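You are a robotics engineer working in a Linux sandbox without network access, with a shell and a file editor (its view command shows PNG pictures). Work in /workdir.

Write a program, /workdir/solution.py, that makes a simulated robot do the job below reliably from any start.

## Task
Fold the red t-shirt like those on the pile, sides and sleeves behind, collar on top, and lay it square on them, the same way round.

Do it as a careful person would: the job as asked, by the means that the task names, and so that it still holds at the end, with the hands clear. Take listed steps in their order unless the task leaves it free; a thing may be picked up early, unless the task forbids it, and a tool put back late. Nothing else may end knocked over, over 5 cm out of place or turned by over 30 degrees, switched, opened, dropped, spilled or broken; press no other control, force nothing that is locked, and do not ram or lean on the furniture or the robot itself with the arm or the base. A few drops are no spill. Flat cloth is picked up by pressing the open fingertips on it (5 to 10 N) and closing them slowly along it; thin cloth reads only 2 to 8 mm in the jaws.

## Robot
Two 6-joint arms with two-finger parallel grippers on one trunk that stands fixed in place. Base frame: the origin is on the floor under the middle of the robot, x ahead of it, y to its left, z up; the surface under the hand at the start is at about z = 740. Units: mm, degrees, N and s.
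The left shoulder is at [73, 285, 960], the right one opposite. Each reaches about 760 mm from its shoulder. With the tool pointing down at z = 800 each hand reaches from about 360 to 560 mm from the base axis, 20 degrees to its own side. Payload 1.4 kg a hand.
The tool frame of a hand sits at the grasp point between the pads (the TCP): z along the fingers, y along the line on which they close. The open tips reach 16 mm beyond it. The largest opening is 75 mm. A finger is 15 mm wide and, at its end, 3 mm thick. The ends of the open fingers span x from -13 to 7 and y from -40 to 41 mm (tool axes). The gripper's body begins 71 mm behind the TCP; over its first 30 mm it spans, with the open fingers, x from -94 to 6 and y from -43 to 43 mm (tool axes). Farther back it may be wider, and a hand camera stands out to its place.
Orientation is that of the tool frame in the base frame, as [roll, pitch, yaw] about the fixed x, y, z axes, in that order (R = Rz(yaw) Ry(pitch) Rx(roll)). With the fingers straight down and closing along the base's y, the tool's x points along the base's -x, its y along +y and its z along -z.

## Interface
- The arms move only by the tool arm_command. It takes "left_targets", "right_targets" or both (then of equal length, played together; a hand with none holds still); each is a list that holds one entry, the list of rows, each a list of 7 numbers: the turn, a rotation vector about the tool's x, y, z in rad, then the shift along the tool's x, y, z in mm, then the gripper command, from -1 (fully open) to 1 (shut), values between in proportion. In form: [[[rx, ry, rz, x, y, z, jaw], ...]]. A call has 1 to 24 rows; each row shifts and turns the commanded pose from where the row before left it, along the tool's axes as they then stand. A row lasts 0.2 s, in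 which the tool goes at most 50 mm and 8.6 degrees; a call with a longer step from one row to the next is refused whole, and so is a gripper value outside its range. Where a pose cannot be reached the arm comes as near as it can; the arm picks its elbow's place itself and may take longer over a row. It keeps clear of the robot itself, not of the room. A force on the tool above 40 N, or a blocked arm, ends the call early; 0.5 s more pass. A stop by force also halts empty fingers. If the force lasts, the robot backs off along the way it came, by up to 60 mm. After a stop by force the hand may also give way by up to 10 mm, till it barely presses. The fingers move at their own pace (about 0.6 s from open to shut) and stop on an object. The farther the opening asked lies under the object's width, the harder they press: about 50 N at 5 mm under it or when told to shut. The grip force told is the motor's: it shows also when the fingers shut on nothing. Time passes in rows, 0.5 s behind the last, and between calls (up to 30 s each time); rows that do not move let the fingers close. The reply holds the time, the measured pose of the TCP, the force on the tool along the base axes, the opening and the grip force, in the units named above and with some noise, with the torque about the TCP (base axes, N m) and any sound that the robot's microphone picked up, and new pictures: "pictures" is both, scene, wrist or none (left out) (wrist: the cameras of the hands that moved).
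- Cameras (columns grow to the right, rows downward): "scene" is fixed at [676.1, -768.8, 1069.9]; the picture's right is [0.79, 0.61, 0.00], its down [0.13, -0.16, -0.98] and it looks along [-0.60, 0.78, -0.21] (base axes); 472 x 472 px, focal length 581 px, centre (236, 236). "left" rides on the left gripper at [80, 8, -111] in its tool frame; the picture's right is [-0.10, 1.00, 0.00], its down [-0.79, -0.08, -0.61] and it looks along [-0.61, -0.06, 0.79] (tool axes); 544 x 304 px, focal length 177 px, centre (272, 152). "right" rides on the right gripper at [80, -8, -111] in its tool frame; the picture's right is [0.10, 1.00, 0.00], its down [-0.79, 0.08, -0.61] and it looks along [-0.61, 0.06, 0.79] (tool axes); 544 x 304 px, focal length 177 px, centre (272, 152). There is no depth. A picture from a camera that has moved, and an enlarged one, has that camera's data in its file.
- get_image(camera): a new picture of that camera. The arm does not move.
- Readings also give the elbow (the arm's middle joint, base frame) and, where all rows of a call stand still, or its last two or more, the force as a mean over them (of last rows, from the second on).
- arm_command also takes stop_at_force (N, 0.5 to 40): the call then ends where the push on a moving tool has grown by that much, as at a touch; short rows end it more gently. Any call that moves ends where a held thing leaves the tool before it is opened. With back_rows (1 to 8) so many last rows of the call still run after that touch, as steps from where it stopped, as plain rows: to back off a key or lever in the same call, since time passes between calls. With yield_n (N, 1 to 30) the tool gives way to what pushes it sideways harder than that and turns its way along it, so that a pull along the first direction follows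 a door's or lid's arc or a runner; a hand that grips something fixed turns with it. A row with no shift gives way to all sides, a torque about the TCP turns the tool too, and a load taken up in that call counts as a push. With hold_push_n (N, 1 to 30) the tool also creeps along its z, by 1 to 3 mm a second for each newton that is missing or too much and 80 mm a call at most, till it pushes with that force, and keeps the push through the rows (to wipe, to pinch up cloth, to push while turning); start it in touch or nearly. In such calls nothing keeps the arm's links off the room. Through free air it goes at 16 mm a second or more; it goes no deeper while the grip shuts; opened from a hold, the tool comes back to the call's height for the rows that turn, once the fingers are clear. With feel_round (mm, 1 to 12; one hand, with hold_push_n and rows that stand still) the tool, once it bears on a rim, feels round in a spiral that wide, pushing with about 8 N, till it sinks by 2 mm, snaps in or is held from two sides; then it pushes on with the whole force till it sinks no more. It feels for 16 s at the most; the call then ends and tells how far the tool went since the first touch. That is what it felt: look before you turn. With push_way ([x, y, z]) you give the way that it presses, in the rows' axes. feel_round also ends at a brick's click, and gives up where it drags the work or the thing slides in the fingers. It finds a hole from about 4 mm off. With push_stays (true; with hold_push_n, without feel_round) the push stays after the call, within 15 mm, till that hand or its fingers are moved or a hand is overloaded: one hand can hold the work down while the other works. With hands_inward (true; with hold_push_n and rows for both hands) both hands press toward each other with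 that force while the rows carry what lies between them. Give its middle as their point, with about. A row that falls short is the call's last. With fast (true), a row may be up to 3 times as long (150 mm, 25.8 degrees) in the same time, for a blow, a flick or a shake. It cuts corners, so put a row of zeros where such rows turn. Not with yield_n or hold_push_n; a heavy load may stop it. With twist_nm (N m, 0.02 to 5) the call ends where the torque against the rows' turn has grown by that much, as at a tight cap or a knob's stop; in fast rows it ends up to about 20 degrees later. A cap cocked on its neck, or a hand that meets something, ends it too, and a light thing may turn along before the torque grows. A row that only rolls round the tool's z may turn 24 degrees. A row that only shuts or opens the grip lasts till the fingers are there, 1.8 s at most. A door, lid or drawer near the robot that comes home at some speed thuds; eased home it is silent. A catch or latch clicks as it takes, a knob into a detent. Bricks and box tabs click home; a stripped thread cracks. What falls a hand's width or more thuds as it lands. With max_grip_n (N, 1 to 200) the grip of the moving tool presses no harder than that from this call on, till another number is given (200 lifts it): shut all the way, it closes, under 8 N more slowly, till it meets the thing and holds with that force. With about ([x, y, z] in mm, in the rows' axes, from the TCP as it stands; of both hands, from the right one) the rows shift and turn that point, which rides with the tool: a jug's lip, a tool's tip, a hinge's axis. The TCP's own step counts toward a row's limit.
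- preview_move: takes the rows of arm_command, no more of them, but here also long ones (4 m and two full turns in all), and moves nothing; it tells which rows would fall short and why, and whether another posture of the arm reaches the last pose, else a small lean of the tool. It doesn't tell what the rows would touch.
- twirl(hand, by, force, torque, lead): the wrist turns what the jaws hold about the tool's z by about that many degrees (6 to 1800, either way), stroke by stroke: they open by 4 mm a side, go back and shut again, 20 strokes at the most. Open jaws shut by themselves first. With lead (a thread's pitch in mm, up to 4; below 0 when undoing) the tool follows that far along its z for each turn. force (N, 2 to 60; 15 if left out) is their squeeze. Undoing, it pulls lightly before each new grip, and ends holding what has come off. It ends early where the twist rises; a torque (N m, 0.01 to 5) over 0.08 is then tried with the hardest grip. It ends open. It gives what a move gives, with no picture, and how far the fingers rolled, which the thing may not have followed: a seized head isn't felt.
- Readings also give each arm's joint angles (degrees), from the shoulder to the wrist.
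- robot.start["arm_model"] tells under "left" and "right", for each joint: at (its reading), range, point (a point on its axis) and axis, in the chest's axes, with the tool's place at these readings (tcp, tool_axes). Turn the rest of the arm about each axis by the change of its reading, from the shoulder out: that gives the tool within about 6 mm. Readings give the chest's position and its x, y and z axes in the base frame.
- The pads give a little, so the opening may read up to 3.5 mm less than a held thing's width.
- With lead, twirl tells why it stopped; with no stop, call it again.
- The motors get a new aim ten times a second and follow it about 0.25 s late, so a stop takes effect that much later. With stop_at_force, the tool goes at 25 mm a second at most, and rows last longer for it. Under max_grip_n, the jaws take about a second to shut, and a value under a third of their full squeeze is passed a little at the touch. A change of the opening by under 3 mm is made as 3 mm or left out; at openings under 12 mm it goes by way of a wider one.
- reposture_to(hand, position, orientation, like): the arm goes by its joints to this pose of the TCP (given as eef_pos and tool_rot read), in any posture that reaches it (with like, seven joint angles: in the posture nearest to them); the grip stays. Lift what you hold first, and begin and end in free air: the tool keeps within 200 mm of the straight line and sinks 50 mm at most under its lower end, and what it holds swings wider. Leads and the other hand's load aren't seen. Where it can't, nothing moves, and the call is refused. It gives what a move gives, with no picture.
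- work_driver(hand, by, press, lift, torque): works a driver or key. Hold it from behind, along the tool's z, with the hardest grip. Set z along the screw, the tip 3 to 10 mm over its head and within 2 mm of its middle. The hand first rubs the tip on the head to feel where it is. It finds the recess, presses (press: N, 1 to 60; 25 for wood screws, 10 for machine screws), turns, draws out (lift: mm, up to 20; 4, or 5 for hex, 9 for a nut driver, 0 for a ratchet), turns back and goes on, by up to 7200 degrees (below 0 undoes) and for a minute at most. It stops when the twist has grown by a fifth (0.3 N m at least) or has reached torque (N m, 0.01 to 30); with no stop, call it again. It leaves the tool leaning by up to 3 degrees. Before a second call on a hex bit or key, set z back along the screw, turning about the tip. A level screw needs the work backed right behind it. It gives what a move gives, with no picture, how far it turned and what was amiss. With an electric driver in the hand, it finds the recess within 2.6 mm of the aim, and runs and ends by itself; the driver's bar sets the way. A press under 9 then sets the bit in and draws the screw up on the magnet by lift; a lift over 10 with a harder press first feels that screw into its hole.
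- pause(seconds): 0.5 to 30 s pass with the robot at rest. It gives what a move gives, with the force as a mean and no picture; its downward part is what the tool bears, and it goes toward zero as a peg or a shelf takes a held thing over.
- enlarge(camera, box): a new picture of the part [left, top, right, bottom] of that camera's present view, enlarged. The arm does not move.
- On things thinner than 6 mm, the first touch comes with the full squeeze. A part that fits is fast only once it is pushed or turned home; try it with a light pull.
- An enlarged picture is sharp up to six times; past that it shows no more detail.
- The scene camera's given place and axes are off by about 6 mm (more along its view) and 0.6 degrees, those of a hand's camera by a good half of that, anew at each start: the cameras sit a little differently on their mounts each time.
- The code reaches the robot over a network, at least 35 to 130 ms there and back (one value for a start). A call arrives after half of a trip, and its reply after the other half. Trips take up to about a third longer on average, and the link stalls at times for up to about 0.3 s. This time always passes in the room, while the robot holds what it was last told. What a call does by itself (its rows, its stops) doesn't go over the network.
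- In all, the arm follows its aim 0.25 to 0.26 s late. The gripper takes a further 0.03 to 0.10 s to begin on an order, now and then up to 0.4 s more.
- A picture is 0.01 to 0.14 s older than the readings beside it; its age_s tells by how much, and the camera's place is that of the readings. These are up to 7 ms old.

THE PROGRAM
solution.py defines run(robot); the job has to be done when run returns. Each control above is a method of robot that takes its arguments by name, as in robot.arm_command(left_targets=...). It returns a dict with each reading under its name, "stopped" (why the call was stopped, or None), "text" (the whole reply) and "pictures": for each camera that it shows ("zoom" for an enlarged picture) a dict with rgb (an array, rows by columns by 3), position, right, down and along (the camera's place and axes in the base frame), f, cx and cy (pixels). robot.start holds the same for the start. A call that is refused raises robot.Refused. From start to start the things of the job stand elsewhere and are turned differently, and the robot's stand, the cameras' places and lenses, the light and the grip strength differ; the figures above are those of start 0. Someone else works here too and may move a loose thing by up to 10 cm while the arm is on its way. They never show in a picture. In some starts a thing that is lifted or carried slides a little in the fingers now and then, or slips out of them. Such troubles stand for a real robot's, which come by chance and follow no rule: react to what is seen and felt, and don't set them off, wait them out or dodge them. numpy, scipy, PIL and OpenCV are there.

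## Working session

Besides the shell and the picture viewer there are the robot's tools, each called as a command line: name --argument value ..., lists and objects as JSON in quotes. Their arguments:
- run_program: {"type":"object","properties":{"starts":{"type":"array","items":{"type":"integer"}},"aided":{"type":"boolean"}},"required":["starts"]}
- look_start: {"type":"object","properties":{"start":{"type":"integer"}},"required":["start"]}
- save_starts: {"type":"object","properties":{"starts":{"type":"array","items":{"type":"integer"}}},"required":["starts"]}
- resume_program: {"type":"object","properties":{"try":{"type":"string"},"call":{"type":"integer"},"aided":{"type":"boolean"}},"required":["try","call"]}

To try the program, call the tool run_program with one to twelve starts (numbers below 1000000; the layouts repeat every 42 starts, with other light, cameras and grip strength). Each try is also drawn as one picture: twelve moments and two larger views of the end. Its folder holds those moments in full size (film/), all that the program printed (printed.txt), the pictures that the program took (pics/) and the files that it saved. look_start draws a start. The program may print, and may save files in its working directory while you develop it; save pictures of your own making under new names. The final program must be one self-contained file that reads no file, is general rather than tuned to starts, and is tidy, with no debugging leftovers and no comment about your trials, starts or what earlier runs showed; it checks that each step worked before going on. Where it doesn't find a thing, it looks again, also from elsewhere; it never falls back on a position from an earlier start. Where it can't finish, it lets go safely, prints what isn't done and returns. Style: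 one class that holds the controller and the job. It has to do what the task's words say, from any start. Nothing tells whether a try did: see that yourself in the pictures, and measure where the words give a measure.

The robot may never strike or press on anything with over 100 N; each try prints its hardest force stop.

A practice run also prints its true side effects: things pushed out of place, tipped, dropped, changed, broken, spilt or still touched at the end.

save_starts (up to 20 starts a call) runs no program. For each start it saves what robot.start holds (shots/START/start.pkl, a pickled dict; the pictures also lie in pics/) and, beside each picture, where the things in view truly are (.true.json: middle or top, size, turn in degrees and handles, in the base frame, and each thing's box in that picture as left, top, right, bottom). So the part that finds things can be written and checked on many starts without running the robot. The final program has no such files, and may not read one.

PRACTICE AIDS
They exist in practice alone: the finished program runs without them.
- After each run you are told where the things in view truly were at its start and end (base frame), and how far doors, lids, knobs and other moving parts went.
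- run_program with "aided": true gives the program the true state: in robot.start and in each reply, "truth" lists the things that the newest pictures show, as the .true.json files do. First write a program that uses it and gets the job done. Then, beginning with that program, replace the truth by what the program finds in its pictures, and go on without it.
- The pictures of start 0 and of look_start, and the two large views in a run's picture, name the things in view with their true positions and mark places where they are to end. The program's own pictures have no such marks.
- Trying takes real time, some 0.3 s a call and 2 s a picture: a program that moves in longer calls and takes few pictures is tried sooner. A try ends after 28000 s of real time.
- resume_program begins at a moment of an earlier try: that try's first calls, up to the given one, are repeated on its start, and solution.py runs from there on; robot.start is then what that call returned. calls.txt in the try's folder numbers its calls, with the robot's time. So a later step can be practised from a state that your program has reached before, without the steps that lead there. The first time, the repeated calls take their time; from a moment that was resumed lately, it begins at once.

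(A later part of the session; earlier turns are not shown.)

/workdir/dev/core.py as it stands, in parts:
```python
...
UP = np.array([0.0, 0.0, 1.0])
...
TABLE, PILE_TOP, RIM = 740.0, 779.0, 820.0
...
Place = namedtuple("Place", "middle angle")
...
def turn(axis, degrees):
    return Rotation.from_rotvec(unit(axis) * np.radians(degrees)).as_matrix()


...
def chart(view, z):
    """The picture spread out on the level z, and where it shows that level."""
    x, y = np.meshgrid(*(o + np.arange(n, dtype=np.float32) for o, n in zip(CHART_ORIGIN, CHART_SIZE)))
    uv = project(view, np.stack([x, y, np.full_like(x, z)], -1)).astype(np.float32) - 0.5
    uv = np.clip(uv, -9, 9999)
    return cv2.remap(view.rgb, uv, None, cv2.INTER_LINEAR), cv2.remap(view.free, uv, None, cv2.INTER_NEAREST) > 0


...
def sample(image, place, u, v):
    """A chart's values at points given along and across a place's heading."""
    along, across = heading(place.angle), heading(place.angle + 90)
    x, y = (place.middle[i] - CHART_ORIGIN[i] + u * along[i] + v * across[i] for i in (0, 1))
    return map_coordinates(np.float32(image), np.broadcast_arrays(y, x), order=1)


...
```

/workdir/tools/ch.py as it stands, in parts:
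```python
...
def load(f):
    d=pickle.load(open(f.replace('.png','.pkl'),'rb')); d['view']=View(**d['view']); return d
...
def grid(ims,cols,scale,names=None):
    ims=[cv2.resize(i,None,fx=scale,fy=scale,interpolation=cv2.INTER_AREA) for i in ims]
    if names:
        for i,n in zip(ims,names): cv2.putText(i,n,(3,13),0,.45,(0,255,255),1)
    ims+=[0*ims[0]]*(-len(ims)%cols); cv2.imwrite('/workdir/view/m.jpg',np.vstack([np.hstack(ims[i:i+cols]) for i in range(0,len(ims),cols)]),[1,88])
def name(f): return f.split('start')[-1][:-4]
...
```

```bash
cd /workdir/runs; for s in 237 238 239 240 263 268 273 274; do echo "== $s"; grep -vE "HANG| press |grips|Grip|edge [0-9]|basket|pile \[| cal |end box|end \[|half edges|shaken" 027_start$s/log.txt | cut -c1-170 | awk '!(/end outline/ && seen++)'; done
```

```text
== 237
147 hang caught ('l', 0, 19) ('r', 2, 8) span 400
165 first neck [0, 1] [ 285. -362.] 33.5 misfit 0.34 [[419, 119, 4], [123, 108, 17], [104, -192, 2], [105, 242, 5], [1, 4, 2]]
225 flat neck [40, -17] [ 302. -370.] 14.4 misfit 0.60 [[426, 159, 2], [421, -153, 12], [85, -224, 3], [83, 234, 1], [-1, 4, 2]]
225 flat collar 0.14
244 half neck [1, -3] [ 304. -372.] 15.5 misfit 0.21 [[427, 152, 2], [369, -154, 13], [88, -8, 31], [87, 236, 1], [0, 5, 2]]
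264 strip neck [1, 5] [ 304. -367.] 14.8 misfit 0.12 [[392, 154, 2], [370, -151, 13], [81, -19, 21], [88, 36, 31], [-2, 3, 2]]
264 strip edges [ 96  95  93  90  88  92 126 149] [ 94  93  92  91  90  91 105 138]
283 strip neck [-6, -26] [ 251. -367.] 14.8 misfit 0.14 [[390, 159, 2], [376, -143, 13], [81, -18, 22], [76, 52, 24], [-1, 4, 2]]
283 strip edges [95 94 92 89 86 66  0  0] [106 105 103 100 100 100   0   0]
331 lower LAND [[-142, 64, 193], [-145, -63, 194]] [[73, 105, 5], [53, 23, 23], [-107, -28, 146], [-90, 54, 156], [-178, 4, 187]] [4.1, 3.8]
350 end outline [-113.  -96.] [130. 106.] mark [ 5. -0.]
Beginning anew: test.
425 hang caught ('l', 0, 98) ('r', 4, 103) span 443
  stopped change stopped in row 7 (right hand): the held thing left the tool; the commanded pose is now the measured one
427 change SHORT stopped in row 7 (right hand): the held thing left the tool time: 427.4
left_eef_pos: [457.4, -56.8, 1113.2]
left_tool_rot: [-138.1, 87.5, -176.9]
left_contact_force: [0.8, 0.0, -0.7]
left_torque: [0.0, -0.01, -0.04]
left_opening: 31.9
left_grip_force: 55.7
left_joint angles: [43.1, 6.5, 0.0, 110.4, -25.0, 94.3, 1.8]
left_elbow: [96.1, 266.0, 1222.0]
right_e
Beginning anew: stopped in row 7 (right hand): the held thing left the tool.
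486 hang caught ('l', 2, 14) ('r', 3, 111) span 324
506 hang caught ('l', 2, 9) ('r', 3, 15) span 386
Beginning anew: the right hand cannot reach [ 170. -379. 1059.].
time up
== 238
135 hang caught ('l', 0, 19) ('r', 2, 5) span 403
156 first neck [-4, 3] [ 281. -363.] 33.6 misfit 0.54 [[432, 116, 8], [150, 107, 16], [118, -206, 8], [109, 236, 5], [4, 2, 2]]
220 flat neck [42, -22] [ 306. -386.] 16.1 misfit 0.75 [[421, 148, 5], [401, -121, 2], [84, -194, 2], [90, 241, 12], [1, 3, 2]]
220 flat collar 0.13
238 half neck [-2, -2] [ 305. -389.] 17.6 misfit 0.21 [[425, 138, 5], [381, -132, 2], [90, 18, 38], [98, 241, 12], [2, 4, 2]]
258 strip neck [-1, 13] [ 300. -377.] 15.8 misfit 0.14 [[428, 55, 17], [383, -132, 2], [86, 11, 26], [97, 46, 27], [2, 3, 2]]
258 strip edges [ 95  97  96  96  96  97 118 147] [90 92 91 91 92 94 95 98]
275 strip neck [-14, -3] [ 239. -345.] 7.9 misfit 0.15 [[426, 69, 18], [396, -115, 2], [83, 17, 23], [87, 51, 25], [4, 5, 2]]
275 strip edges [96 97 98 94 94 90  0  0] [ 91  95  94  95  98 103 104   0]
326 lower LAND [[-139, 64, 192], [-146, -65, 193]] [[61, 25, 17], [60, -32, 15], [-104, 23, 145], [-84, 79, 124], [-175, 2, 193]] [5.0, 5.0]
347 end outline [-109.  -96.] [130.  99.] mark [-11.   5.]
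Beginning anew: test.
420 hang caught ('l', 1, 50) ('r', 4, 79) span 423
  stopped change stopped in row 3 (left hand): the arm was blocked; the commanded pose is now the measured one
426 change SHORT stopped in row 3 (left hand): the arm was blocked time: 426.4
left_eef_pos: [460.7, 193.5, 1337.3]
left_tool_rot: [163.9, 80.8, 147.8]
left_contact_force: [0.4, -0.4, -2.0]
left_torque: [0.12, 0.05, -0.06]
left_opening: 31.6
left_grip_force: 56.0
left_joint angles: [14.8, 0.4, 0.0, 53.3, 45.1, 88.9, -2.7]
left_elbow: [81.2, 294.0, 1224.1]
right_eef
Beginning anew: stopped in row 3 (left hand): the arm was blocked.
478 hang caught ('l', 0, 20) ('r', 4, 36) span 413
496 hang caught ('l', 0, 15) ('r', 2, 39) span 443
518 first neck [1, -57] [ 318. -411.] 33.9 misfit 0.19 [[404, 155, 2], [113, 142, 14], [45, -142, 30], [104, 240, 2], [5, 2, 2]]
time up
== 239
134 hang caught ('l', 0, 22) ('r', 2, 6) span 394
151 first neck [-4, -2] [ 284. -369.] 35.4 misfit 0.32 [[418, 102, 9], [116, 99, 13], [120, -201, 6], [107, 242, 5], [4, 4, 2]]
218 flat neck [36, -17] [ 297. -390.] 15.0 misfit 0.39 [[432, 154, 2], [396, -141, 11], [97, -217, 8], [96, 243, 11], [1, 7, 2]]
218 flat collar 0.12
237 half neck [1, 1] [ 298. -389.] 16.9 misfit 0.17 [[436, 138, 2], [377, -144, 8], [107, 4, 33], [103, 239, 11], [3, 6, 2]]
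256 strip neck [1, 9] [ 296. -380.] 13.5 misfit 0.17 [[428, 95, 18], [388, -126, 8], [100, -9, 25], [114, 17, 41], [3, 4, 2]]
256 strip edges [ 94  94  94  93  95  97 106 125] [ 86  86  87  89  92 100 104 111]
274 strip neck [-13, 0] [ 237. -341.] 4.8 misfit 0.14 [[422, 97, 16], [397, -108, 8], [102, -7, 25], [105, 24, 41], [3, 6, 2]]
274 strip edges [94 95 95 94 94 91 60  0] [ 88  88  89  93  98 107 111 118]
330 lower LAND [[-141, 64, 194], [-141, -64, 193]] [[65, 35, 20], [58, -79, 13], [-89, 5, 148], [-102, 64, 152], [-174, 0, 169]] [4.3, 4.6]
353 end outline [-104. -104.] [144. 104.] mark [4. 6.]
Beginning anew: test.
429 hang caught ('l', 0, 27) ('r', 4, 60) span 417
448 hang caught ('l', 0, 22) ('r', 4, 45) span 394
470 first neck [132, -22] [ 409. -310.] 32.8 misfit 1.97 [[233, 144, 5], [41, 146, 20], [-72, -139, 8], [42, 27, 1], [22, -155, 7]]
Beginning anew: the shirt does not lie as it should.
524 hang caught ('l', 2, 38) ('r', 0, 22) span 420
time up
== 240
142 hang caught ('l', 0, 25) ('r', 2, 8) span 405
160 first neck [-2, -2] [ 285. -391.] 34.2 misfit 0.38 [[426, 120, 5], [136, 104, 13], [97, -202, 7], [101, 242, 4], [1, 4, 2]]
221 flat neck [39, -15] [ 296. -405.] 14.0 misfit 0.32 [[430, 139, 2], [409, -164, 13], [91, -209, 3], [112, 217, 5], [1, -1, 2]]
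221 flat collar 0.12
242 half neck [1, -3] [ 298. -407.] 14.2 misfit 0.18 [[430, 140, 2], [372, -156, 13], [79, 25, 23], [112, 220, 5], [-2, 4, 2]]
267 strip neck [-1, 10] [ 295. -397.] 12.3 misfit 0.14 [[386, 153, 2], [378, -150, 13], [81, 19, 15], [101, -53, 24], [1, 2, 2]]
267 strip edges [ 85  87  92  91  94 101 133 136] [ 85  85  86  87  88  90  95 130]
286 strip neck [-19, 3] [ 230. -336.] -0.1 misfit 0.14 [[383, 166, 2], [390, -130, 13], [81, 23, 15], [97, -45, 22], [2, 3, 2]]
286 strip edges [85 88 90 89 90 88  0  0] [ 85  83  87  91  95 102   0   0]
335 lower LAND [[-142, 64, 196], [-142, -65, 193]] [[60, 45, 17], [69, -49, 31], [-105, 26, 126], [-101, -9, 136], [-179, 2, 180]] [4.9, 4.1]
355 end outline [-118. -102.] [121.  95.] mark [-30.  -3.]
Beginning anew: test.
435 hang caught ('l', 0, 24) ('r', 4, 13) span 424
454 hang caught ('l', 0, 18) ('r', 2, 23) span 347
478 first neck [136, -85] [ 446. -386.] 39.5 misfit 1.52 [[298, 170, 2], [114, 218, 2], [-11, -79, 17], [0, 131, 2], [81, -110, 2]]
Beginning anew: the shirt does not lie as it should.
530 hang caught ('l', 2, 26) ('r', 0, 29) span 460
554 hang caught ('l', 2, 14) ('r', 0, 28) span 482
time up
== 263
130 hang caught ('l', 0, 22) ('r', 2, 9) span 401
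151 first neck [-5, 1] [ 281. -391.] 35.3 misfit 0.54 [[428, 97, 11], [154, 106, 19], [117, -211, 7], [118, 231, 1], [2, 5, 2]]
207 flat neck [39, -18] [ 300. -409.] 13.3 misfit 0.67 [[429, 163, 2], [400, -131, 2], [92, -199, 11], [85, 242, 7], [1, 3, 4]]
207 flat collar 0.13
229 half neck [-1, 1] [ 299. -409.] 14.5 misfit 0.18 [[434, 153, 2], [375, -130, 2], [91, -2, 18], [91, 240, 7], [2, 3, 4]]
250 strip neck [3, 4] [ 301. -404.] 13.1 misfit 0.13 [[385, 168, 2], [374, -121, 2], [89, -3, 16], [94, 37, 32], [-1, 4, 3]]
250 strip edges [ 88  94  97  98 100 105 107 140] [ 97  99  97  94  94 102 135 155]
274 strip neck [-18, 3] [ 233. -337.] -2.6 misfit 0.15 [[365, 197, 2], [385, -89, 2], [86, 1, 16], [83, 43, 30], [-2, 7, 3]]
274 strip edges [ 88  92  93  91  88  87  83 102] [ 98 100 100 103 106 130  45   0]
324 lower LAND [[-141, 62, 194], [-148, -64, 194]] [[57, 11, 19], [48, -111, -37], [-96, 9, 139], [-112, 62, 153], [-170, -6, 161]] [4.3, 3.7]
345 end outline [-111. -105.] [114. 100.] mark [-9.  4.]
Beginning anew: test.
417 hang caught ('l', 0, 16) ('r', 4, 28) span 405
436 hang caught ('l', 0, 11) ('r', 2, 36) span 320
Beginning anew: the right hand cannot reach [ 173. -344. 1057.].
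486 hang caught ('l', 4, 37) ('r', 1, 116) span 287
  stopped change stopped in row 2 (left hand): the arm was blocked; the commanded pose is now the measured one
491 change SHORT stopped in row 2 (left hand): the arm was blocked time: 490.7
left_eef_pos: [452.2, 197.6, 1372.0]
left_tool_rot: [155.7, 88.1, 139.8]
left_contact_force: [0.6, 0.8, -1.6]
left_torque: [0.06, 0.05, -0.1]
left_opening: 3.6
left_grip_force: 59.8
left_joint angles: [13.9, -1.7, 0.0, 53.3, 40.2, 88.0, -0.8]
left_elbow: [72.1, 296.9, 1224.1]
right_eef_p
Beginning anew: stopped in row 2 (left hand): the arm was blocked.
time up
== 268
136 hang caught ('l', 0, 22) ('r', 2, 5) span 397
157 first neck [-4, -1] [ 283. -401.] 34.6 misfit 0.35 [[421, 120, 8], [138, 104, 17], [112, -202, 7], [103, 240, 6], [4, 1, 2]]
218 flat neck [41, -18] [ 295. -419.] 13.4 misfit 0.81 [[428, 169, 2], [426, -141, 2], [91, -206, 5], [82, 241, 4], [3, 3, 2]]
218 flat collar 0.11
237 half neck [2, -1] [ 297. -420.] 15.4 misfit 0.22 [[432, 152, 2], [369, -159, 7], [85, 13, 33], [88, 240, 4], [2, 3, 2]]
256 strip neck [0, 7] [ 295. -413.] 13.8 misfit 0.12 [[393, 156, 2], [374, -153, 7], [82, 10, 27], [100, 49, 29], [4, 3, 2]]
256 strip edges [ 95  94  93  91  91  98 121 133] [ 92  94  93  91  91  93 100 130]
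272 strip neck [-18, 1] [ 233. -339.] -0.0 misfit 0.13 [[390, 163, 2], [381, -142, 7], [80, 10, 27], [95, 51, 29], [2, 3, 2]]
272 strip edges [96 96 94 91 89 90 34  0] [ 91  93  93  94  96  98 105 136]
322 lower LAND [[-145, 62, 193], [-145, -65, 194]] [[57, -12, 20], [68, -74, 11], [-104, 18, 151], [-99, 76, 127], [-180, -5, 179]] [2.9, 4.5]
344 end outline [-121. -116.] [120.  89.] mark [-25. -23.]
Beginning anew: test.
424 hang caught ('l', 1, 18) ('r', 4, 40) span 394
  stopped change stopped in row 2 (left hand): the arm was blocked; the commanded pose is now the measured one
430 change SHORT stopped in row 2 (left hand): the arm was blocked time: 429.5
left_eef_pos: [449.5, 195.5, 1385.2]
left_tool_rot: [-62.0, 87.5, -77.3]
left_contact_force: [0.9, -1.3, 0.5]
left_torque: [0.07, 0.04, -0.04]
left_opening: 3.8
left_grip_force: 59.9
left_joint angles: [14.3, -2.3, 0.0, 53.5, 37.7, 89.0, 2.2]
left_elbow: [68.9, 298.0, 1223.9]
right_eef_p
Beginning anew: stopped in row 2 (left hand): the arm was blocked.
485 hang caught ('l', 0, 28) ('r', 2, 36) span 457
506 hang caught ('l', 0, 24) ('r', 2, 29) span 433
525 first neck [33, 2] [ 313. -380.] 24.5 misfit 1.64 [[355, 188, 10], [67, 113, 15], [67, -207, 18], [36, 162, 4], [18, -95, 2]]
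Beginning anew: the shirt does not lie as it should.
time up
== 273
138 hang caught ('l', 0, 23) ('r', 2, 7) span 403
158 first neck [-5, -9] [ 286. -432.] 34.9 misfit 0.36 [[433, 107, 9], [156, 104, 18], [121, -204, 7], [104, 244, 4], [3, 6, 2]]
221 flat neck [29, -24] [ 297. -436.] 12.7 misfit 0.86 [[425, 161, 2], [424, -154, 7], [92, -225, 7], [89, 188, 1], [0, 3, 2]]
221 flat collar 0.13
241 half neck [3, -3] [ 300. -439.] 13.8 misfit 0.34 [[424, 155, 2], [377, -156, 8], [83, -1, 24], [90, 190, 1], [-1, 4, 2]]
260 strip neck [0, 6] [ 299. -433.] 12.7 misfit 0.13 [[384, 163, 2], [378, -151, 9], [79, -6, 16], [95, -4, 30], [-1, 4, 2]]
260 strip edges [ 91  90  91  90  91  92 124 127] [ 85  85  86  85  86  89 110 147]
280 strip neck [-27, 4] [ 223. -332.] -5.6 misfit 0.15 [[371, 178, 2], [388, -133, 9], [78, -6, 16], [89, 6, 31], [-1, 4, 2]]
280 strip edges [ 86  87  87  86  85  84 104 127] [ 88  85  89  92  97 103  96   0]
327 lower LAND [[-144, 64, 193], [-142, -69, 191]] [[40, 17, 20], [49, -51, 13], [-91, 8, 128], [-85, 55, 138], [-177, 5, 191]] [4.1, 4.9]
345 end outline [-126. -100.] [124.  84.] mark [-20.  -7.]
Beginning anew: test.
422 hang caught ('l', 0, 3) ('r', 4, 58) span 442
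439 hang caught ('l', 0, 9) ('r', 4, 50) span 401
459 first neck [114, -4] [ 383. -360.] 26.1 misfit 2.09 [[265, 139, 12], [25, 145, 2], [-21, -169, 1], [47, -35, 8], [70, -211, 7]]
Beginning anew: the shirt does not lie as it should.
505 hang caught ('l', 4, 22) ('r', 0, 5) span 433
523 hang caught ('l', 4, 17) ('r', 0, 13) span 367
542 first neck [54, -22] [ 343. -408.] 9.9 misfit 2.52 [[141, -126, 8], [-39, 20, 13], [102, 302, 57], [29, 148, 2], [249, 239, 6]]
Beginning anew: the shirt does not lie as it should.
time up
== 274
138 hang caught ('l', 3, 24) ('r', 2, 2) span 390
159 first neck [-1, 71] [ 246. -359.] 3.7 misfit 1.94 [[60, 220, 47], [-10, -54, 2], [237, -181, 2], [323, 241, 1], [157, 53, 13]]
Beginning anew: the shirt does not lie as it should.
210 hang caught ('l', 3, 20) ('r', 2, 13) span 440
230 hang caught ('l', 3, 12) ('r', 2, 12) span 397
252 first neck [-9, -27] [ 293. -445.] 29.7 misfit 1.45 [[109, 260, 2], [-39, -22, 3], [127, -186, 2], [397, 167, 4], [177, 53, 12]]
Beginning anew: the shirt does not lie as it should.
301 hang caught ('l', 1, 42) ('r', 3, 10) span 473
  stopped change stopped in row 2 (left hand): the arm was blocked; the commanded pose is now the measured one
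308 change SHORT stopped in row 2 (left hand): the arm was blocked time: 307.8
left_eef_pos: [457.2, 197.7, 1365.7]
left_tool_rot: [109.2, 86.2, 93.2]
left_contact_force: [-0.4, -0.5, -1.6]
left_torque: [0.11, -0.01, 0.03]
left_opening: 20.3
left_grip_force: 53.3
left_joint angles: [14.1, -2.9, 0.0, 57.4, 36.8, 88.2, -3.6]
left_elbow: [66.0, 298.0, 1224.2]
right_ee
Beginning anew: stopped in row 2 (left hand): the arm was blocked.
Beginning anew: no shirt hangs from the hand.
  stopped regrip stopped in row 10 (right hand): the held thing left the tool; the commanded pose is now the measured one
404 hang caught ('l', 3, 37) ('r', 1, 87) span 398
426 hang caught ('l', 3, 32) ('r', 1, 22) span 392
449 first neck [47, -62] [ 359. -443.] 49.6 misfit 2.21 [[77, 70, 3], [9, -169, 5], [-34, 145, 8], [398, 58, 7], [197, 201, 34]]
Beginning anew: the shirt does not lie as it should.
498 hang caught ('l', 4, 46) ('r', 1, 14) span 433
time up
```

```bash
cd /workdir; ls runs/027_start234/*.png | xargs -n1 basename | tr '\n' ' '; echo; ls runs/027_start235/*.png | xargs -n1 basename | tr '\n' ' '; echo; cat tools/ch.py; cat tools/mm.py; ls runs/027_start234 | grep -v -E "png|pkl"
```

```text
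01_cal.png 02_cal.png 03_cal.png 04_cal.png 05_cal.png 06_cal.png 07_cal.png 08_cal.png 09_cal.png 10_cal.png 11_cal.png 12_cal.png 13_pile.png 14_basket.png 15_basket.png 16_heap.png 17_hang.png 18_hang.png 19_hang.png 20_hang.png 21_first.png 22_shaken.png 23_flat.png 24_sleeve.png 25_half.png 26_sleeve.png 27_strip.png 28_strip.png 29_pile.png 30_lower.png 31_lower.png 32_lower.png 33_lower.png 34_lower_scene.png 35_lower.png 36_lower.png 37_end.png 38_end_scene.png 39_end.png 40_end_scene.png 41_regrip.png 42_regrip.png 43_hang.png 44_hang.png 45_hang.png 46_hang.png 47_hang.png 48_hang.png 49_hang.png 50_hang.png 51_hang.png 52_hang.png 53_hang.png 54_hang.png 55_regrip.png 56_hang.png 57_hang.png 58_hang.png 59_hang.png film.png 
01_cal.png 02_cal.png 03_cal.png 04_cal.png 05_cal.png 06_cal.png 07_cal.png 08_cal.png 09_cal.png 10_cal.png 11_cal.png 12_cal.png 13_pile.png 14_basket.png 15_basket.png 16_heap.png 17_hang.png 18_hang.png 19_hang.png 20_hang.png 21_hang.png 22_hang.png 23_hang.png 24_hang.png 25_hang.png 26_first.png 27_shaken.png 28_flat.png 29_sleeve.png 30_half.png 31_sleeve.png 32_strip.png 33_strip.png 34_pile.png 35_lower.png 36_lower.png 37_lower.png 38_lower.png 39_lower_scene.png 40_lower.png 41_lower.png 42_end.png 43_end_scene.png 44_end.png 45_end_scene.png 46_regrip.png 47_regrip.png 48_hang.png 49_hang.png 50_hang.png 51_hang.png 52_hang.png 53_hang.png 54_hang.png 55_hang.png 56_hang.png 57_hang.png 58_regrip.png 59_hang.png 60_hang.png 61_hang.png 62_hang.png 63_hang.png 64_hang.png 65_hang.png 66_hang.png 67_hang.png 68_hang.png 69_hang.png 70_hang.png 71_hang.png film.png 
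"""charts of saved views: ch.py cols scale files"""
import sys,pickle; sys.path[:0]=['/workdir/dev','/workdir/tools']
from core import *
def load(f):
    d=pickle.load(open(f.replace('.png','.pkl'),'rb')); d['view']=View(**d['view']); return d
def px(p): return (int(p[0]-CHART_ORIGIN[0]),int(p[1]-CHART_ORIGIN[1]))
def crop(im,x=(190,740),y=(-640,-100)): return np.ascontiguousarray(im[y[0]+1060:y[1]+1060,x[0]-100:x[1]-100].transpose(1,0,2)[::-1,::-1,::-1])
def grid(ims,cols,scale,names=None):
    ims=[cv2.resize(i,None,fx=scale,fy=scale,interpolation=cv2.INTER_AREA) for i in ims]
    if names:
        for i,n in zip(ims,names): cv2.putText(i,n,(3,13),0,.45,(0,255,255),1)
    ims+=[0*ims[0]]*(-len(ims)%cols); cv2.imwrite('/workdir/view/m.jpg',np.vstack([np.hstack(ims[i:i+cols]) for i in range(0,len(ims),cols)]),[1,88])
def name(f): return f.split('start')[-1][:-4]
if __name__=='__main__':
    ims=[]
    for f in sys.argv[3:]:
        d=load(f); end='_end' in f or '_pile' in f; rgb=chart(d['view'],800 if end else TABLE+4)[0]; T=d['things'].get('shirt')
        if T:
            for c in T['own_corners']+[T['neck']]: cv2.circle(rgb,px(np.array(c)+d['off']),3,(0,255,0),1)
        ims.append(crop(rgb,(190,550),(-220,160)) if end else crop(rgb))
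    grid(ims,int(sys.argv[1]),float(sys.argv[2]),[name(f) for f in sys.argv[3:]])
"""equal-height montage: mm.py cols height files"""
import sys,cv2,numpy as np
cols=int(sys.argv[1]); H=int(sys.argv[2]); ims=[]
for f in sys.argv[3:]:
    im=cv2.imread(f)
    if im is None: continue
    k=min(H/im.shape[0],1560/cols/im.shape[1]); im=cv2.resize(im,None,fx=k,fy=k,interpolation=cv2.INTER_AREA)
    cv2.putText(im,f.split('start')[-1][:-4],(3,13),0,0.45,(0,255,255),1); ims.append(im)
rows=[]
for i in range(0,len(ims),cols):
    r=ims[i:i+cols]; h=max(x.shape[0] for x in r); rows.append(np.hstack([np.pad(x,((0,h-x.shape[0]),(0,2),(0,0))) for x in r]))
w=max(r.shape[1] for r in rows); cv2.imwrite('/workdir/view/m.jpg',np.vstack([np.pad(r,((0,2),(0,w-r.shape[1]),(0,0))) for r in rows]),[1,88])
calls.txt
film
log.txt
pics
printed.txt
solution.py
trace.txt
```

```bash
cd /workdir; F=""; for s in 233 234 235 236 237 238 239 240 263 268 273; do F="$F $(ls runs/027_start$s/*_strip.pkl | head -2 | tail -1)"; done; python3 tools/ch.py 4 0.7 $F
```

```text
(no output)
```

View /workdir/view/m.jpg

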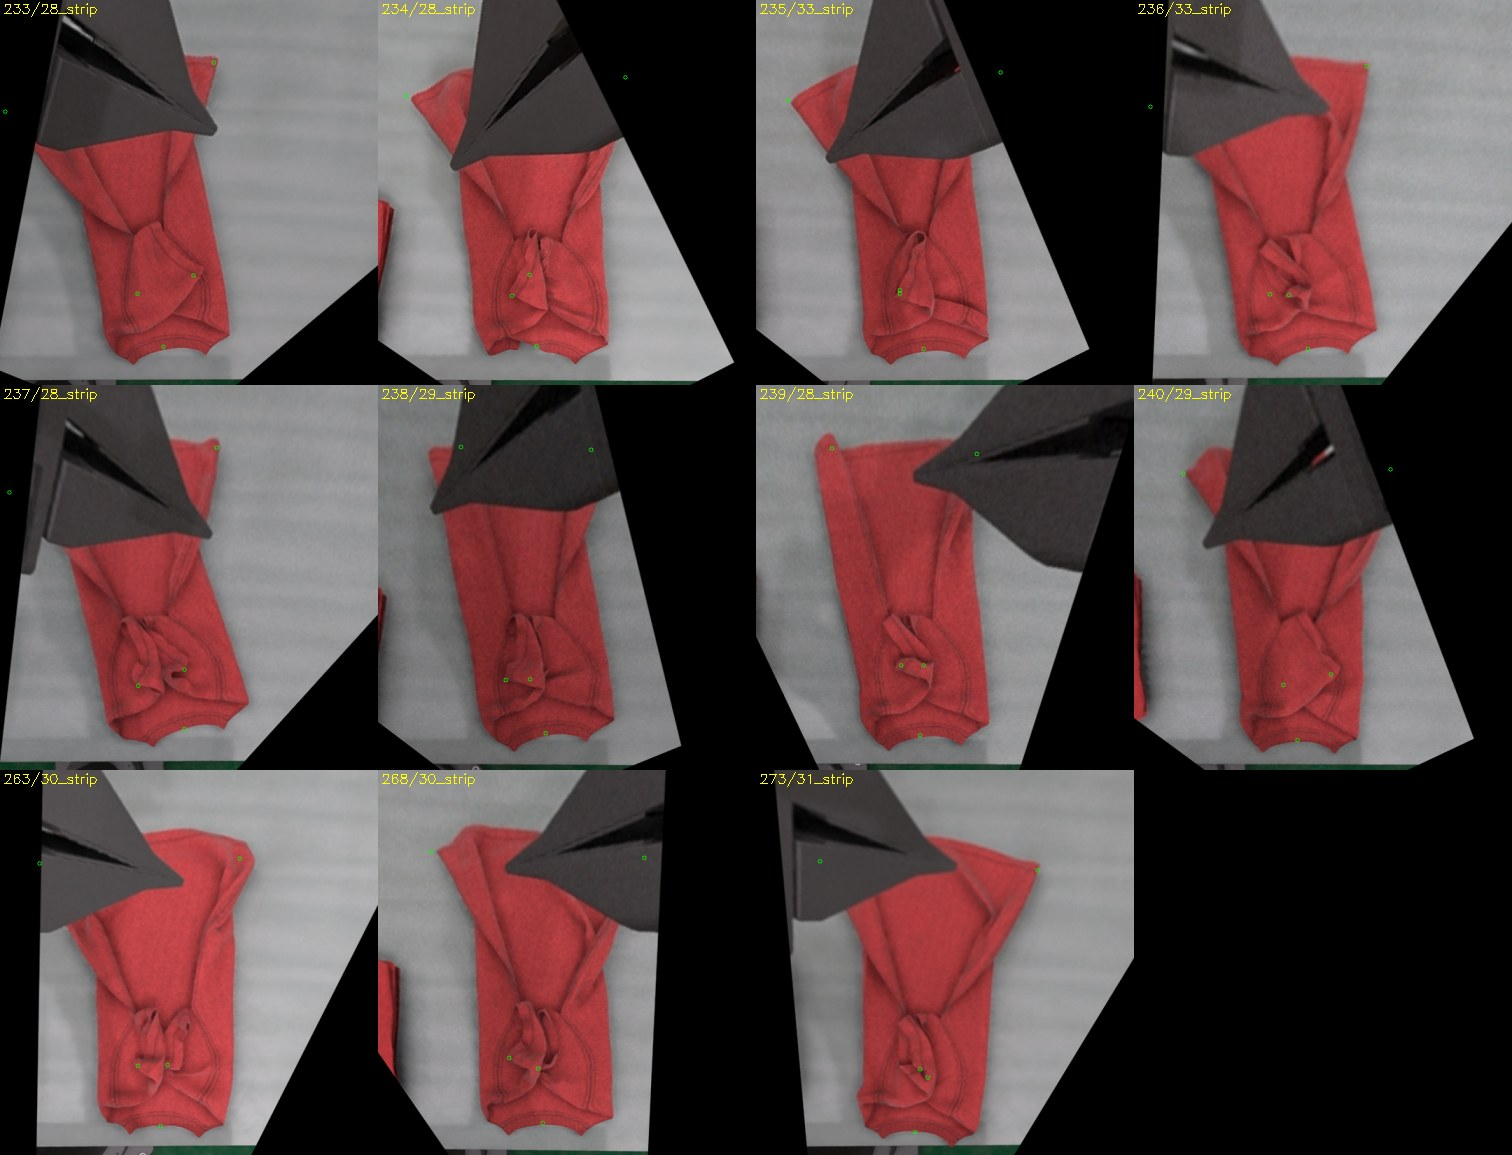

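```bash
cd /workdir; F=""; for s in 235 263 236; do L=$(ls runs/027_start$s/*_lower.png | tail -2); F="$F $(ls runs/027_start$s/*_lower_scene.png) $L $(ls runs/027_start$s/*_end.png | head -1) $(ls runs/027_start$s/*_end_scene.png | head -1)"; done; python3 tools/mm.py 5 330 $F
```

```text
(no output)
```

View /workdir/view/m.jpg

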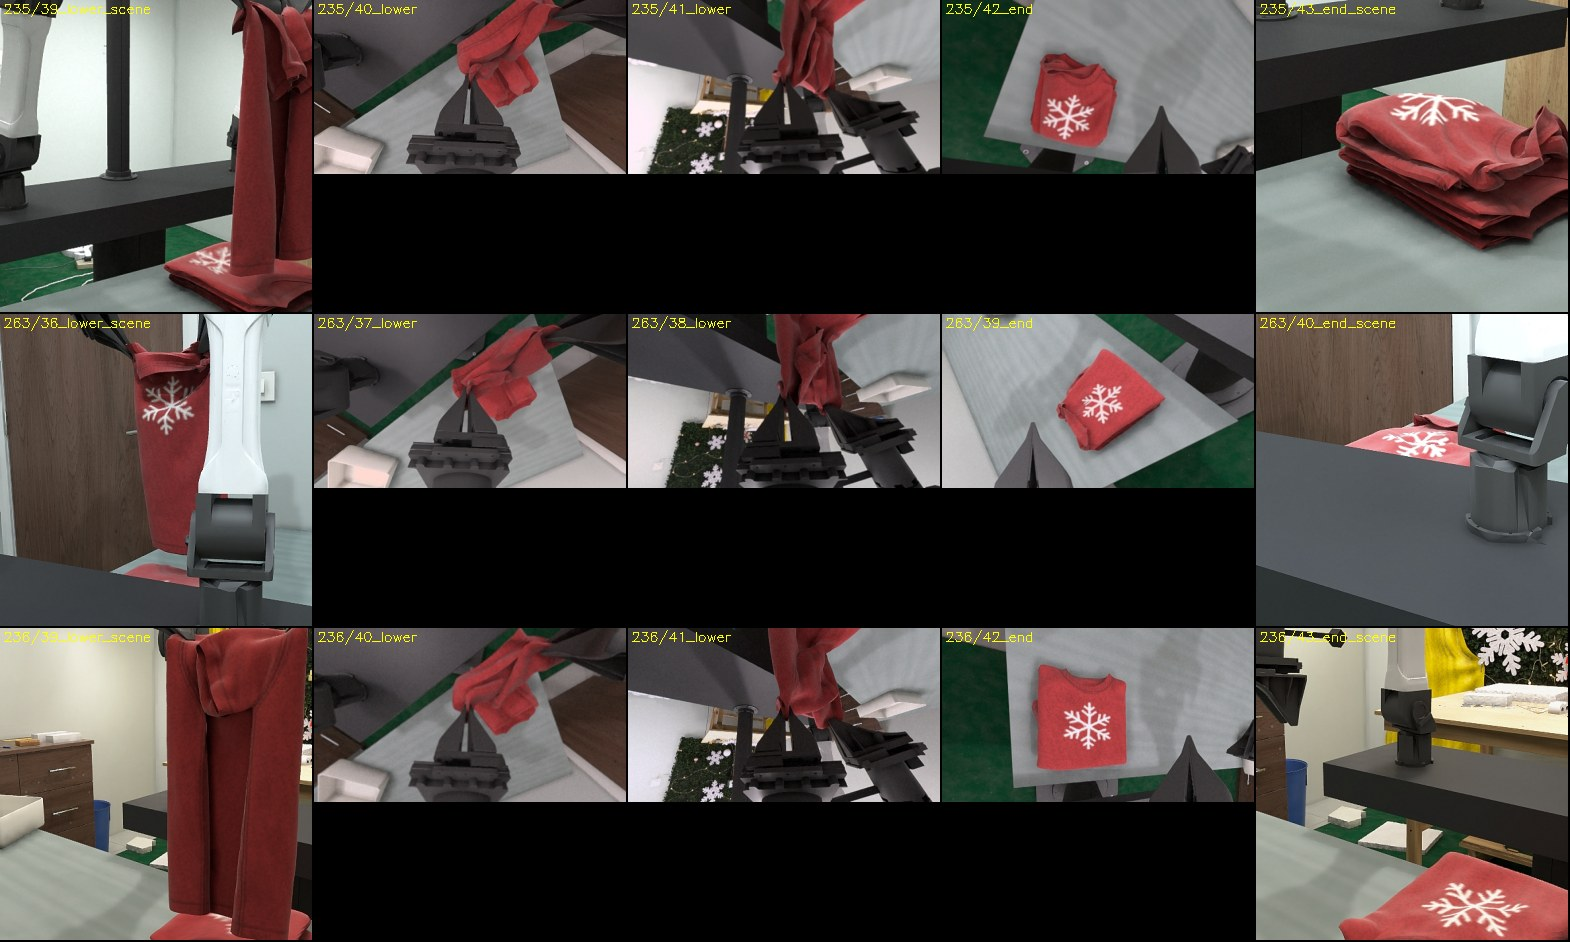

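```bash
cd /workdir; cat > /tmp/ends.py <<'E'
import sys,glob; sys.path[:0]=['/workdir/dev','/workdir/tools']
from ch import *
ims=[];names=[]
for f in sys.argv[3:]:
    d=load(f); P=Place(*d['pile']); rgb=chart(d['view'],PILE_TOP+25)[0]
    u,v=np.meshgrid(np.arange(165,-150,-1.),np.arange(150,-150,-1.),indexing='ij')
    im=np.dstack([sample(rgb[...,k],P,u,v) for k in(2,1,0)]); im=np.uint8(np.clip(im*1.25,0,255))
    cv2.rectangle(im,(150-94,165-114),(150+94,165+114),(0,255,0),1)
    ims.append(np.ascontiguousarray(im)); names.append(name(f))
grid(ims,int(sys.argv[1]),float(sys.argv[2]),names)
E
cp /tmp/ends.py tools/ends.py; F=""; for s in 233 234 235 236 237 238 239 240 263 268 273; do F="$F $(ls runs/027_start$s/*_end.pkl | head -1)"; done; python3 tools/ends.py 4 1.25 $F
```

```text
(no output)
```

View /workdir/view/m.jpg

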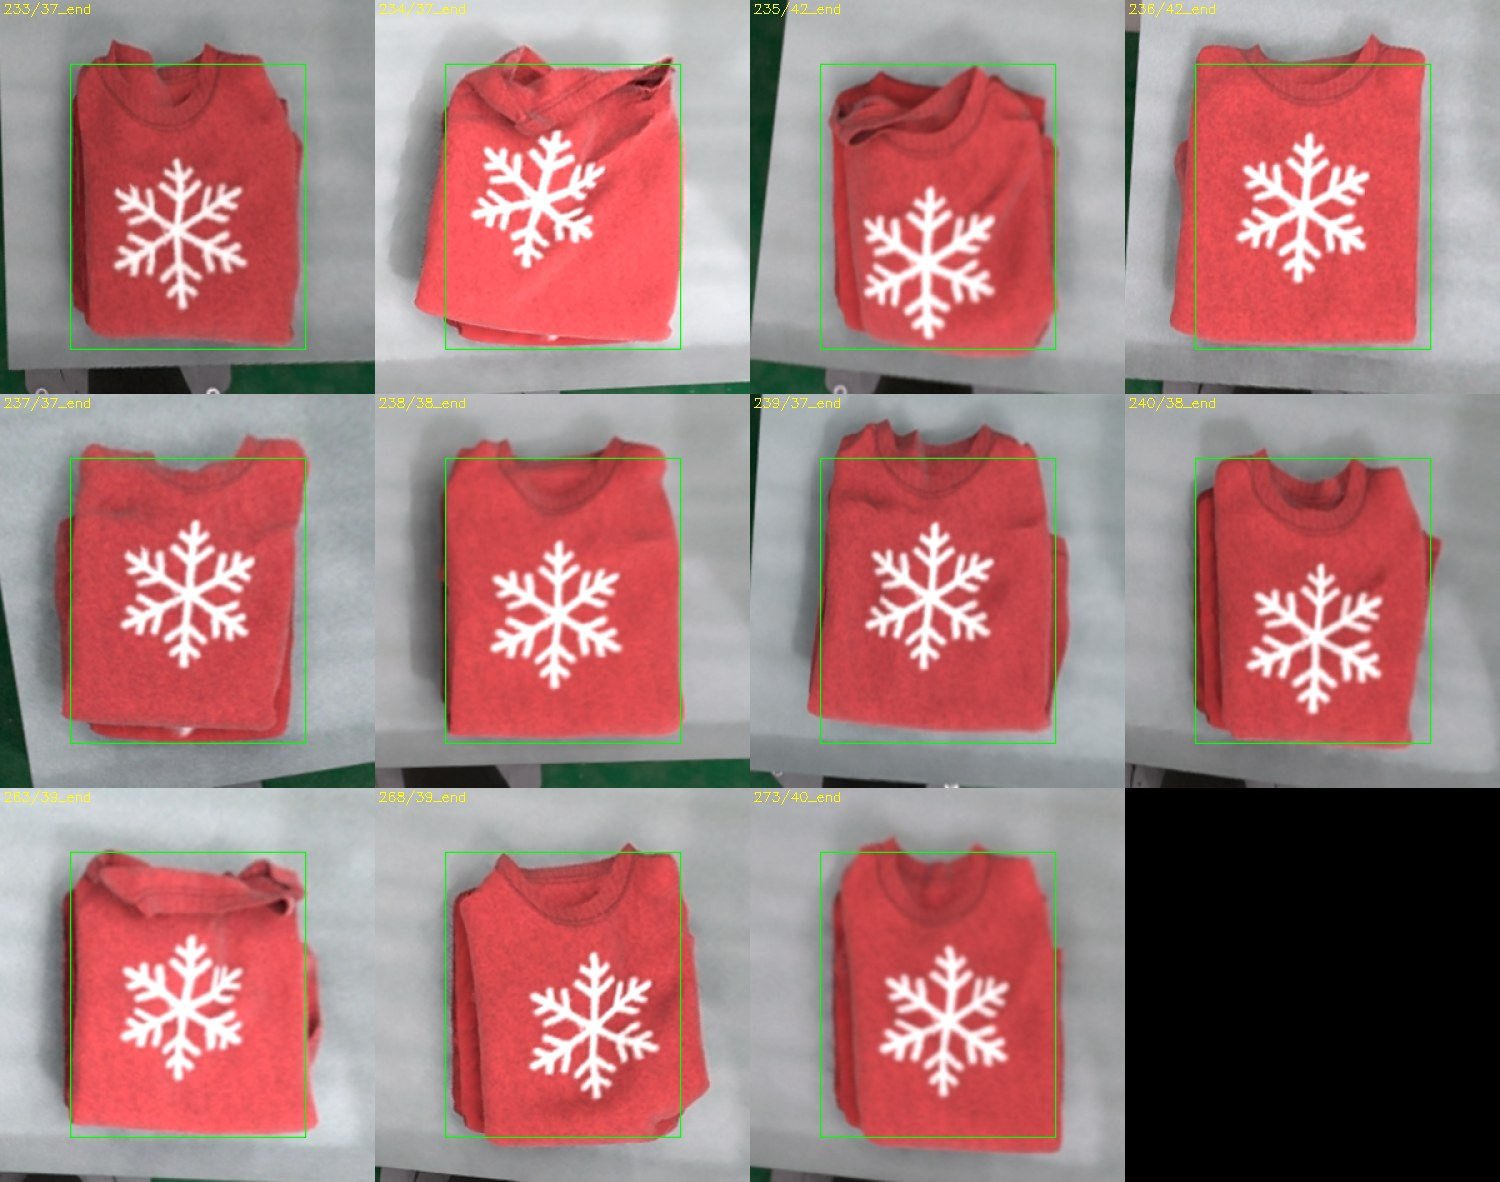

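```bash
cd /workdir; cat > tools/rel.py <<'E'
import sys,glob,re,ast; sys.path[:0]=['/workdir/dev','/workdir/tools']
from ch import *
b=sys.argv[1]; tags=sys.argv[2].split(',')
for r in sorted(glob.glob(f'runs/{b}_start*')):
    e=sorted(glob.glob(r+'/*_end.pkl'))
    if not e: continue
    d=load(e[0]); P=Place(*d['pile']); off=d['off']; loc=lambda p:((np.array(p)-P.middle)@turn(UP,P.angle)).round().astype(int).tolist()
    print(r,[l.strip()[4:] for l in open(r+'/log.txt') if 'lift press' in l][:2])
    for l in open(r+'/trace.txt'):
        w=l.split()
        if w[2]=='end': break
        if w[2] in tags:
            a=re.findall(r'\[\[.*?\]\]|\[.*?\]',l); a=[ast.literal_eval(x) for x in a]
            print('  ',w[2],w[3],loc(a[0]),loc(a[2]),'F',a[1][2],a[3][2],'neck',loc(a[5]+off),'hem',loc(a[4][0]+off),loc(a[4][1]+off))
E
python3 tools/rel.py 027 upper,release
```

```text
runs/027_start233 ['lift press l [34, 60, 25] slide [ 7.  1. -7.] r 613 t 8.8 7.0 13.8', 'lift press r [34, -69, 20] slide [  4.   3. -13.] r 249 t 8.9 7.8 5.7']
   upper 342.5 [40, 67, 32] [39, -66, 34] F 1.0 1.7 neck [2, 17, 35] hem [72, 68, 4] [69, -33, 12]
   release 348.1 [40, 68, 31] [37, -68, 31] F -0.7 0.5 neck [2, 20, 38] hem [71, 68, 4] [68, -34, 11]
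   release 350.6 [176, 119, 108] [162, -92, 122] F 0.1 -0.3 neck [114, 29, 2] hem [71, 68, 4] [67, -34, 7]
runs/027_start234 ['lift press l [34, 75, 24] slide [  7.   1. -10.] r 606 t 5.8 5.1 49.6', 'lift press r [34, -59, 17] slide [  5.   3. -10.] r 228 t 8.7 8.0 7.5']
   upper 352.5 [39, 67, 34] [39, -68, 31] F 1.2 1.6 neck [5, -15, 29] hem [46, 13, 8] [55, -70, 8]
   release 358.1 [37, 68, 31] [38, -69, 29] F 0.3 -0.4 neck [1, -14, 30] hem [46, 13, 9] [55, -69, 8]
   release 360.5 [174, 117, 111] [163, -94, 120] F 1.1 -0.3 neck [85, -22, 33] hem [49, 14, 10] [56, -69, 10]
runs/027_start235 ['lift press l [36, 61, 24] slide [ 5. -0. -7.] r 617 t 4.6 4.0 52.9', 'lift press r [33, -70, 20] slide [  4.   2. -13.] r 244 t 8.6 6.1 10.2']
   upper 317.4 [39, 66, 31] [39, -67, 33] F 1.6 0.8 neck [6, 8, 41] hem [77, 56, 5] [63, -37, 16]
   release 318.4 [38, 68, 30] [37, -68, 32] F 0.2 0.8 neck [6, 7, 44] hem [75, 55, 6] [63, -37, 16]
   release 320.8 [171, 122, 109] [161, -93, 124] F -0.9 -0.4 neck [80, 11, 46] hem [72, 57, 4] [60, -36, 7]
runs/027_start236 ['lift press l [34, 65, 22] slide [ 8. -3. -6.] r 617 t 8.8 7.4 7.4', 'lift press r [35, -67, 21] slide [ -1.   1. -13.] r 254 t 8.7 7.8 9.0']
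   upper 350.3 [41, 68, 34] [39, -65, 32] F 0.7 0.5 neck [3, 7, 25] hem [56, 109, 0] [54, -24, 9]
   release 355.9 [38, 72, 31] [39, -70, 31] F 0.5 0.8 neck [0, 8, 26] hem [56, 110, 1] [54, -24, 10]
   release 358.3 [174, 125, 110] [160, -96, 120] F 0.3 -0.2 neck [129, -2, -17] hem [56, 111, 0] [54, -24, 11]
runs/027_start237 ['lift press l [34, 71, 25] slide [ 7. -2. -9.] r 624 t 4.9 4.6 45.2', 'lift press r [35, -60, 21] slide [ -0.   1. -14.] r 266 t 4.0 4.1 54.1']
   upper 334.4 [37, 65, 32] [37, -66, 32] F 1.2 0.3 neck [-2, -1, 34] hem [74, 105, 6] [57, 21, 16]
   release 335.4 [36, 69, 31] [35, -69, 30] F 0.4 0.5 neck [-2, 2, 37] hem [74, 101, 8] [54, 21, 15]
   release 337.9 [174, 119, 108] [160, -92, 124] F -0.2 -0.4 neck [126, -12, -27] hem [74, 104, 6] [55, 22, 17]
runs/027_start238 ['lift press l [34, 63, 25] slide [  8.   0. -10.] r 613 t 6.2 5.5 51.3', 'lift press r [33, -68, 20] slide [  5.   3. -13.] r 246 t 8.2 5.4 40.7']
   upper 329.8 [37, 67, 33] [38, -65, 32] F 0.9 0.8 neck [3, 3, 34] hem [62, 28, 20] [61, -35, 12]
   release 330.8 [37, 69, 33] [37, -65, 30] F 0.6 -0.2 neck [4, 5, 29] hem [62, 28, 19] [62, -34, 10]
   release 333.2 [173, 122, 109] [162, -92, 118] F 0.2 -0.2 neck [122, 2, -8] hem [63, 27, 17] [63, -34, 10]
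runs/027_start239 ['lift press l [36, 63, 25] slide [ 8. -2. -9.] r 612 t 8.8 7.5 6.5', 'lift press r [35, -69, 20] slide [  4.   2. -14.] r 243 t 8.8 7.5 6.0']
   upper 334.1 [38, 68, 31] [37, -69, 35] F 1.7 0.7 neck [0, 6, 30] hem [64, 35, 11] [58, -78, 8]
   release 339.7 [38, 71, 30] [37, -70, 33] F 1.7 0.5 neck [2, 7, 31] hem [64, 34, 9] [58, -77, 9]
   release 342.1 [173, 123, 102] [162, -94, 127] F -0.2 0.1 neck [133, 11, -13] hem [65, 34, 10] [58, -77, 9]
runs/027_start240 ['lift press l [34, 63, 25] slide [ 9. -0. -9.] r 609 t 5.4 5.3 48.0', 'lift press r [34, -67, 19] slide [  6.   4. -13.] r 229 t 4.2 4.1 48.2']
   upper 339.3 [36, 65, 33] [35, -68, 32] F 1.6 1.5 neck [1, 5, 36] hem [60, 42, 10] [64, -54, 24]
   release 340.3 [36, 70, 28] [34, -70, 30] F -0.8 0.4 neck [9, 4, 37] hem [58, 41, 10] [67, -52, 15]
   release 343.0 [173, 120, 105] [163, -94, 124] F 0.4 0.6 neck [98, -4, 9] hem [57, 42, 10] [68, -51, 9]
runs/027_start263 ['lift press l [34, 69, 24] slide [  6.   0. -10.] r 606 t 8.8 7.3 9.0', 'lift press r [35, -63, 20] slide [ -1.   2. -12.] r 229 t 3.8 4.0 48.0']
   upper 326.6 [36, 66, 36] [38, -69, 31] F 0.7 0.6 neck [5, -9, 30] hem [58, 12, 15] [49, -111, -37]
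   release 332.2 [35, 73, 32] [37, -73, 29] F 0.0 0.6 neck [3, -10, 34] hem [58, 11, 13] [49, -111, -37]
   release 334.5 [171, 121, 110] [162, -95, 119] F 0.1 -0.1 neck [65, -8, 33] hem [58, 11, 14] [49, -111, -37]
runs/027_start268 ['lift press l [34, 64, 24] slide [ 6. -1. -9.] r 610 t 5.4 2.9 53.3', 'lift press r [33, -67, 20] slide [  3.   2. -13.] r 232 t 7.9 4.8 38.1']
   upper 324.8 [38, 69, 33] [39, -67, 33] F 1.4 1.4 neck [4, 0, 37] hem [59, -12, 10] [67, -74, 8]
   release 330.4 [38, 70, 32] [39, -69, 32] F 0.0 0.1 neck [-2, 0, 34] hem [59, -13, 12] [67, -74, 8]
   release 332.9 [172, 122, 107] [162, -93, 122] F -0.8 1.1 neck [113, 3, 0] hem [59, -13, 11] [67, -74, 7]
runs/027_start273 ['lift press l [35, 66, 25] slide [ 7.  2. -9.] r 605 t 5.8 4.6 59.8', 'lift press r [33, -64, 19] slide [  5.   2. -13.] r 215 t 3.6 5.2 43.2']
   upper 330.1 [37, 70, 34] [38, -66, 34] F 0.7 1.6 neck [1, 10, 38] hem [40, 20, 12] [48, -52, 8]
   release 331.1 [35, 72, 31] [38, -68, 32] F -0.2 0.3 neck [3, 10, 41] hem [39, 20, 13] [48, -52, 11]
   release 333.5 [172, 125, 109] [162, -95, 119] F -0.5 0.1 neck [115, 5, 13] hem [40, 20, 14] [49, -52, 11]
```

```bash
cd /workdir/dev; ls; grep -n -A7 "def release" exp*.py core1*.py core2*.py 2>/dev/null | cut -c1-260 | head -120
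```

```text
__pycache__
base.py
core.py
core15.py
core16.py
core17.py
core18.py
core22.py
core23.py
core24.py
core25.py
dry.py
exp13.py
exp14.py
exp15.py
exp16.py
exp17.py
exp18.py
exp22.py
exp23.py
exp24.py
exp25.py
fake.py
lab.py
lab16.py
lab17.py
lab18.py
lab24.py
core23.py:951:    def release(self, stroke=90):
core23.py-952-        self.jaws({hand: 30.0 for hand in SIDE})
core23.py-953-        ahead, poses = heading(self.pile.angle), {hand: self.pose(hand) for hand in SIDE}
core23.py-954-        self.travel({hand: [(tip + stroke * ahead - 4 * UP, axes), (tip + (stroke + 25) * ahead - 100 * axes[:, 2], axes)]
core23.py-955-                     for hand, (tip, axes) in poses.items()}, 25)
core23.py-956-
core23.py-957-    def lay_on_pile(self, neck):
core23.py-958-        """Hang the strip over the pile, lay its lower half toward the robot and its upper half back over that."""
--
core24.py:956:    def release(self, stroke=90):
core24.py-957-        self.jaws({hand: 30.0 for hand in SIDE})
core24.py-958-        ahead, poses = heading(self.pile.angle), {hand: self.pose(hand) for hand in SIDE}
core24.py-959-        self.travel({hand: [(tip + stroke * ahead - 4 * UP, axes), (tip + (stroke + 25) * ahead - 100 * axes[:, 2], axes)]
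core24.py-960-                     for hand, (tip, axes) in poses.items()}, 25)
core24.py-961-
core24.py-962-    def lay_on_pile(self, neck):
core24.py-963-        """Hang the strip over the pile, lay its lower half toward the robot and its upper half back over that."""
--
core25.py:1043:    def release(self):
core25.py-1044-        """Open the jaws and stroke the collar flat as they leave."""
core25.py-1045-        self.jaws({hand: 30.0 for hand in SIDE})
core25.py-1046-        ahead, poses = heading(self.pile.angle), {hand: self.pose(hand) for hand in SIDE}
core25.py-1047-        self.travel({hand: [(tip + 90 * ahead - 4 * UP, axes), (tip + 115 * ahead - 100 * axes[:, 2], axes)]
core25.py-1048-                     for hand, (tip, axes) in poses.items()}, 25)
core25.py-1049-
core25.py-1050-    def lay_on_pile(self, neck):
```

```bash
cd /workdir; ls runs | sed 's/_start.*//' | uniq -c; ls; cat notes* 2>/dev/null | head -50
```

```text
      1 002
      1 005
      1 006
      3 007
      1 008
      1 009
     12 010
     12 011
     12 012
     12 013
     12 014
     12 015
     12 016
     12 017
     12 018
      1 019
      1 020
      1 021
     12 022
     12 023
     12 024
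      2 025
      2 026
     12 027
dev
pics
runs
shots
solution.py
start0
tools
view
```

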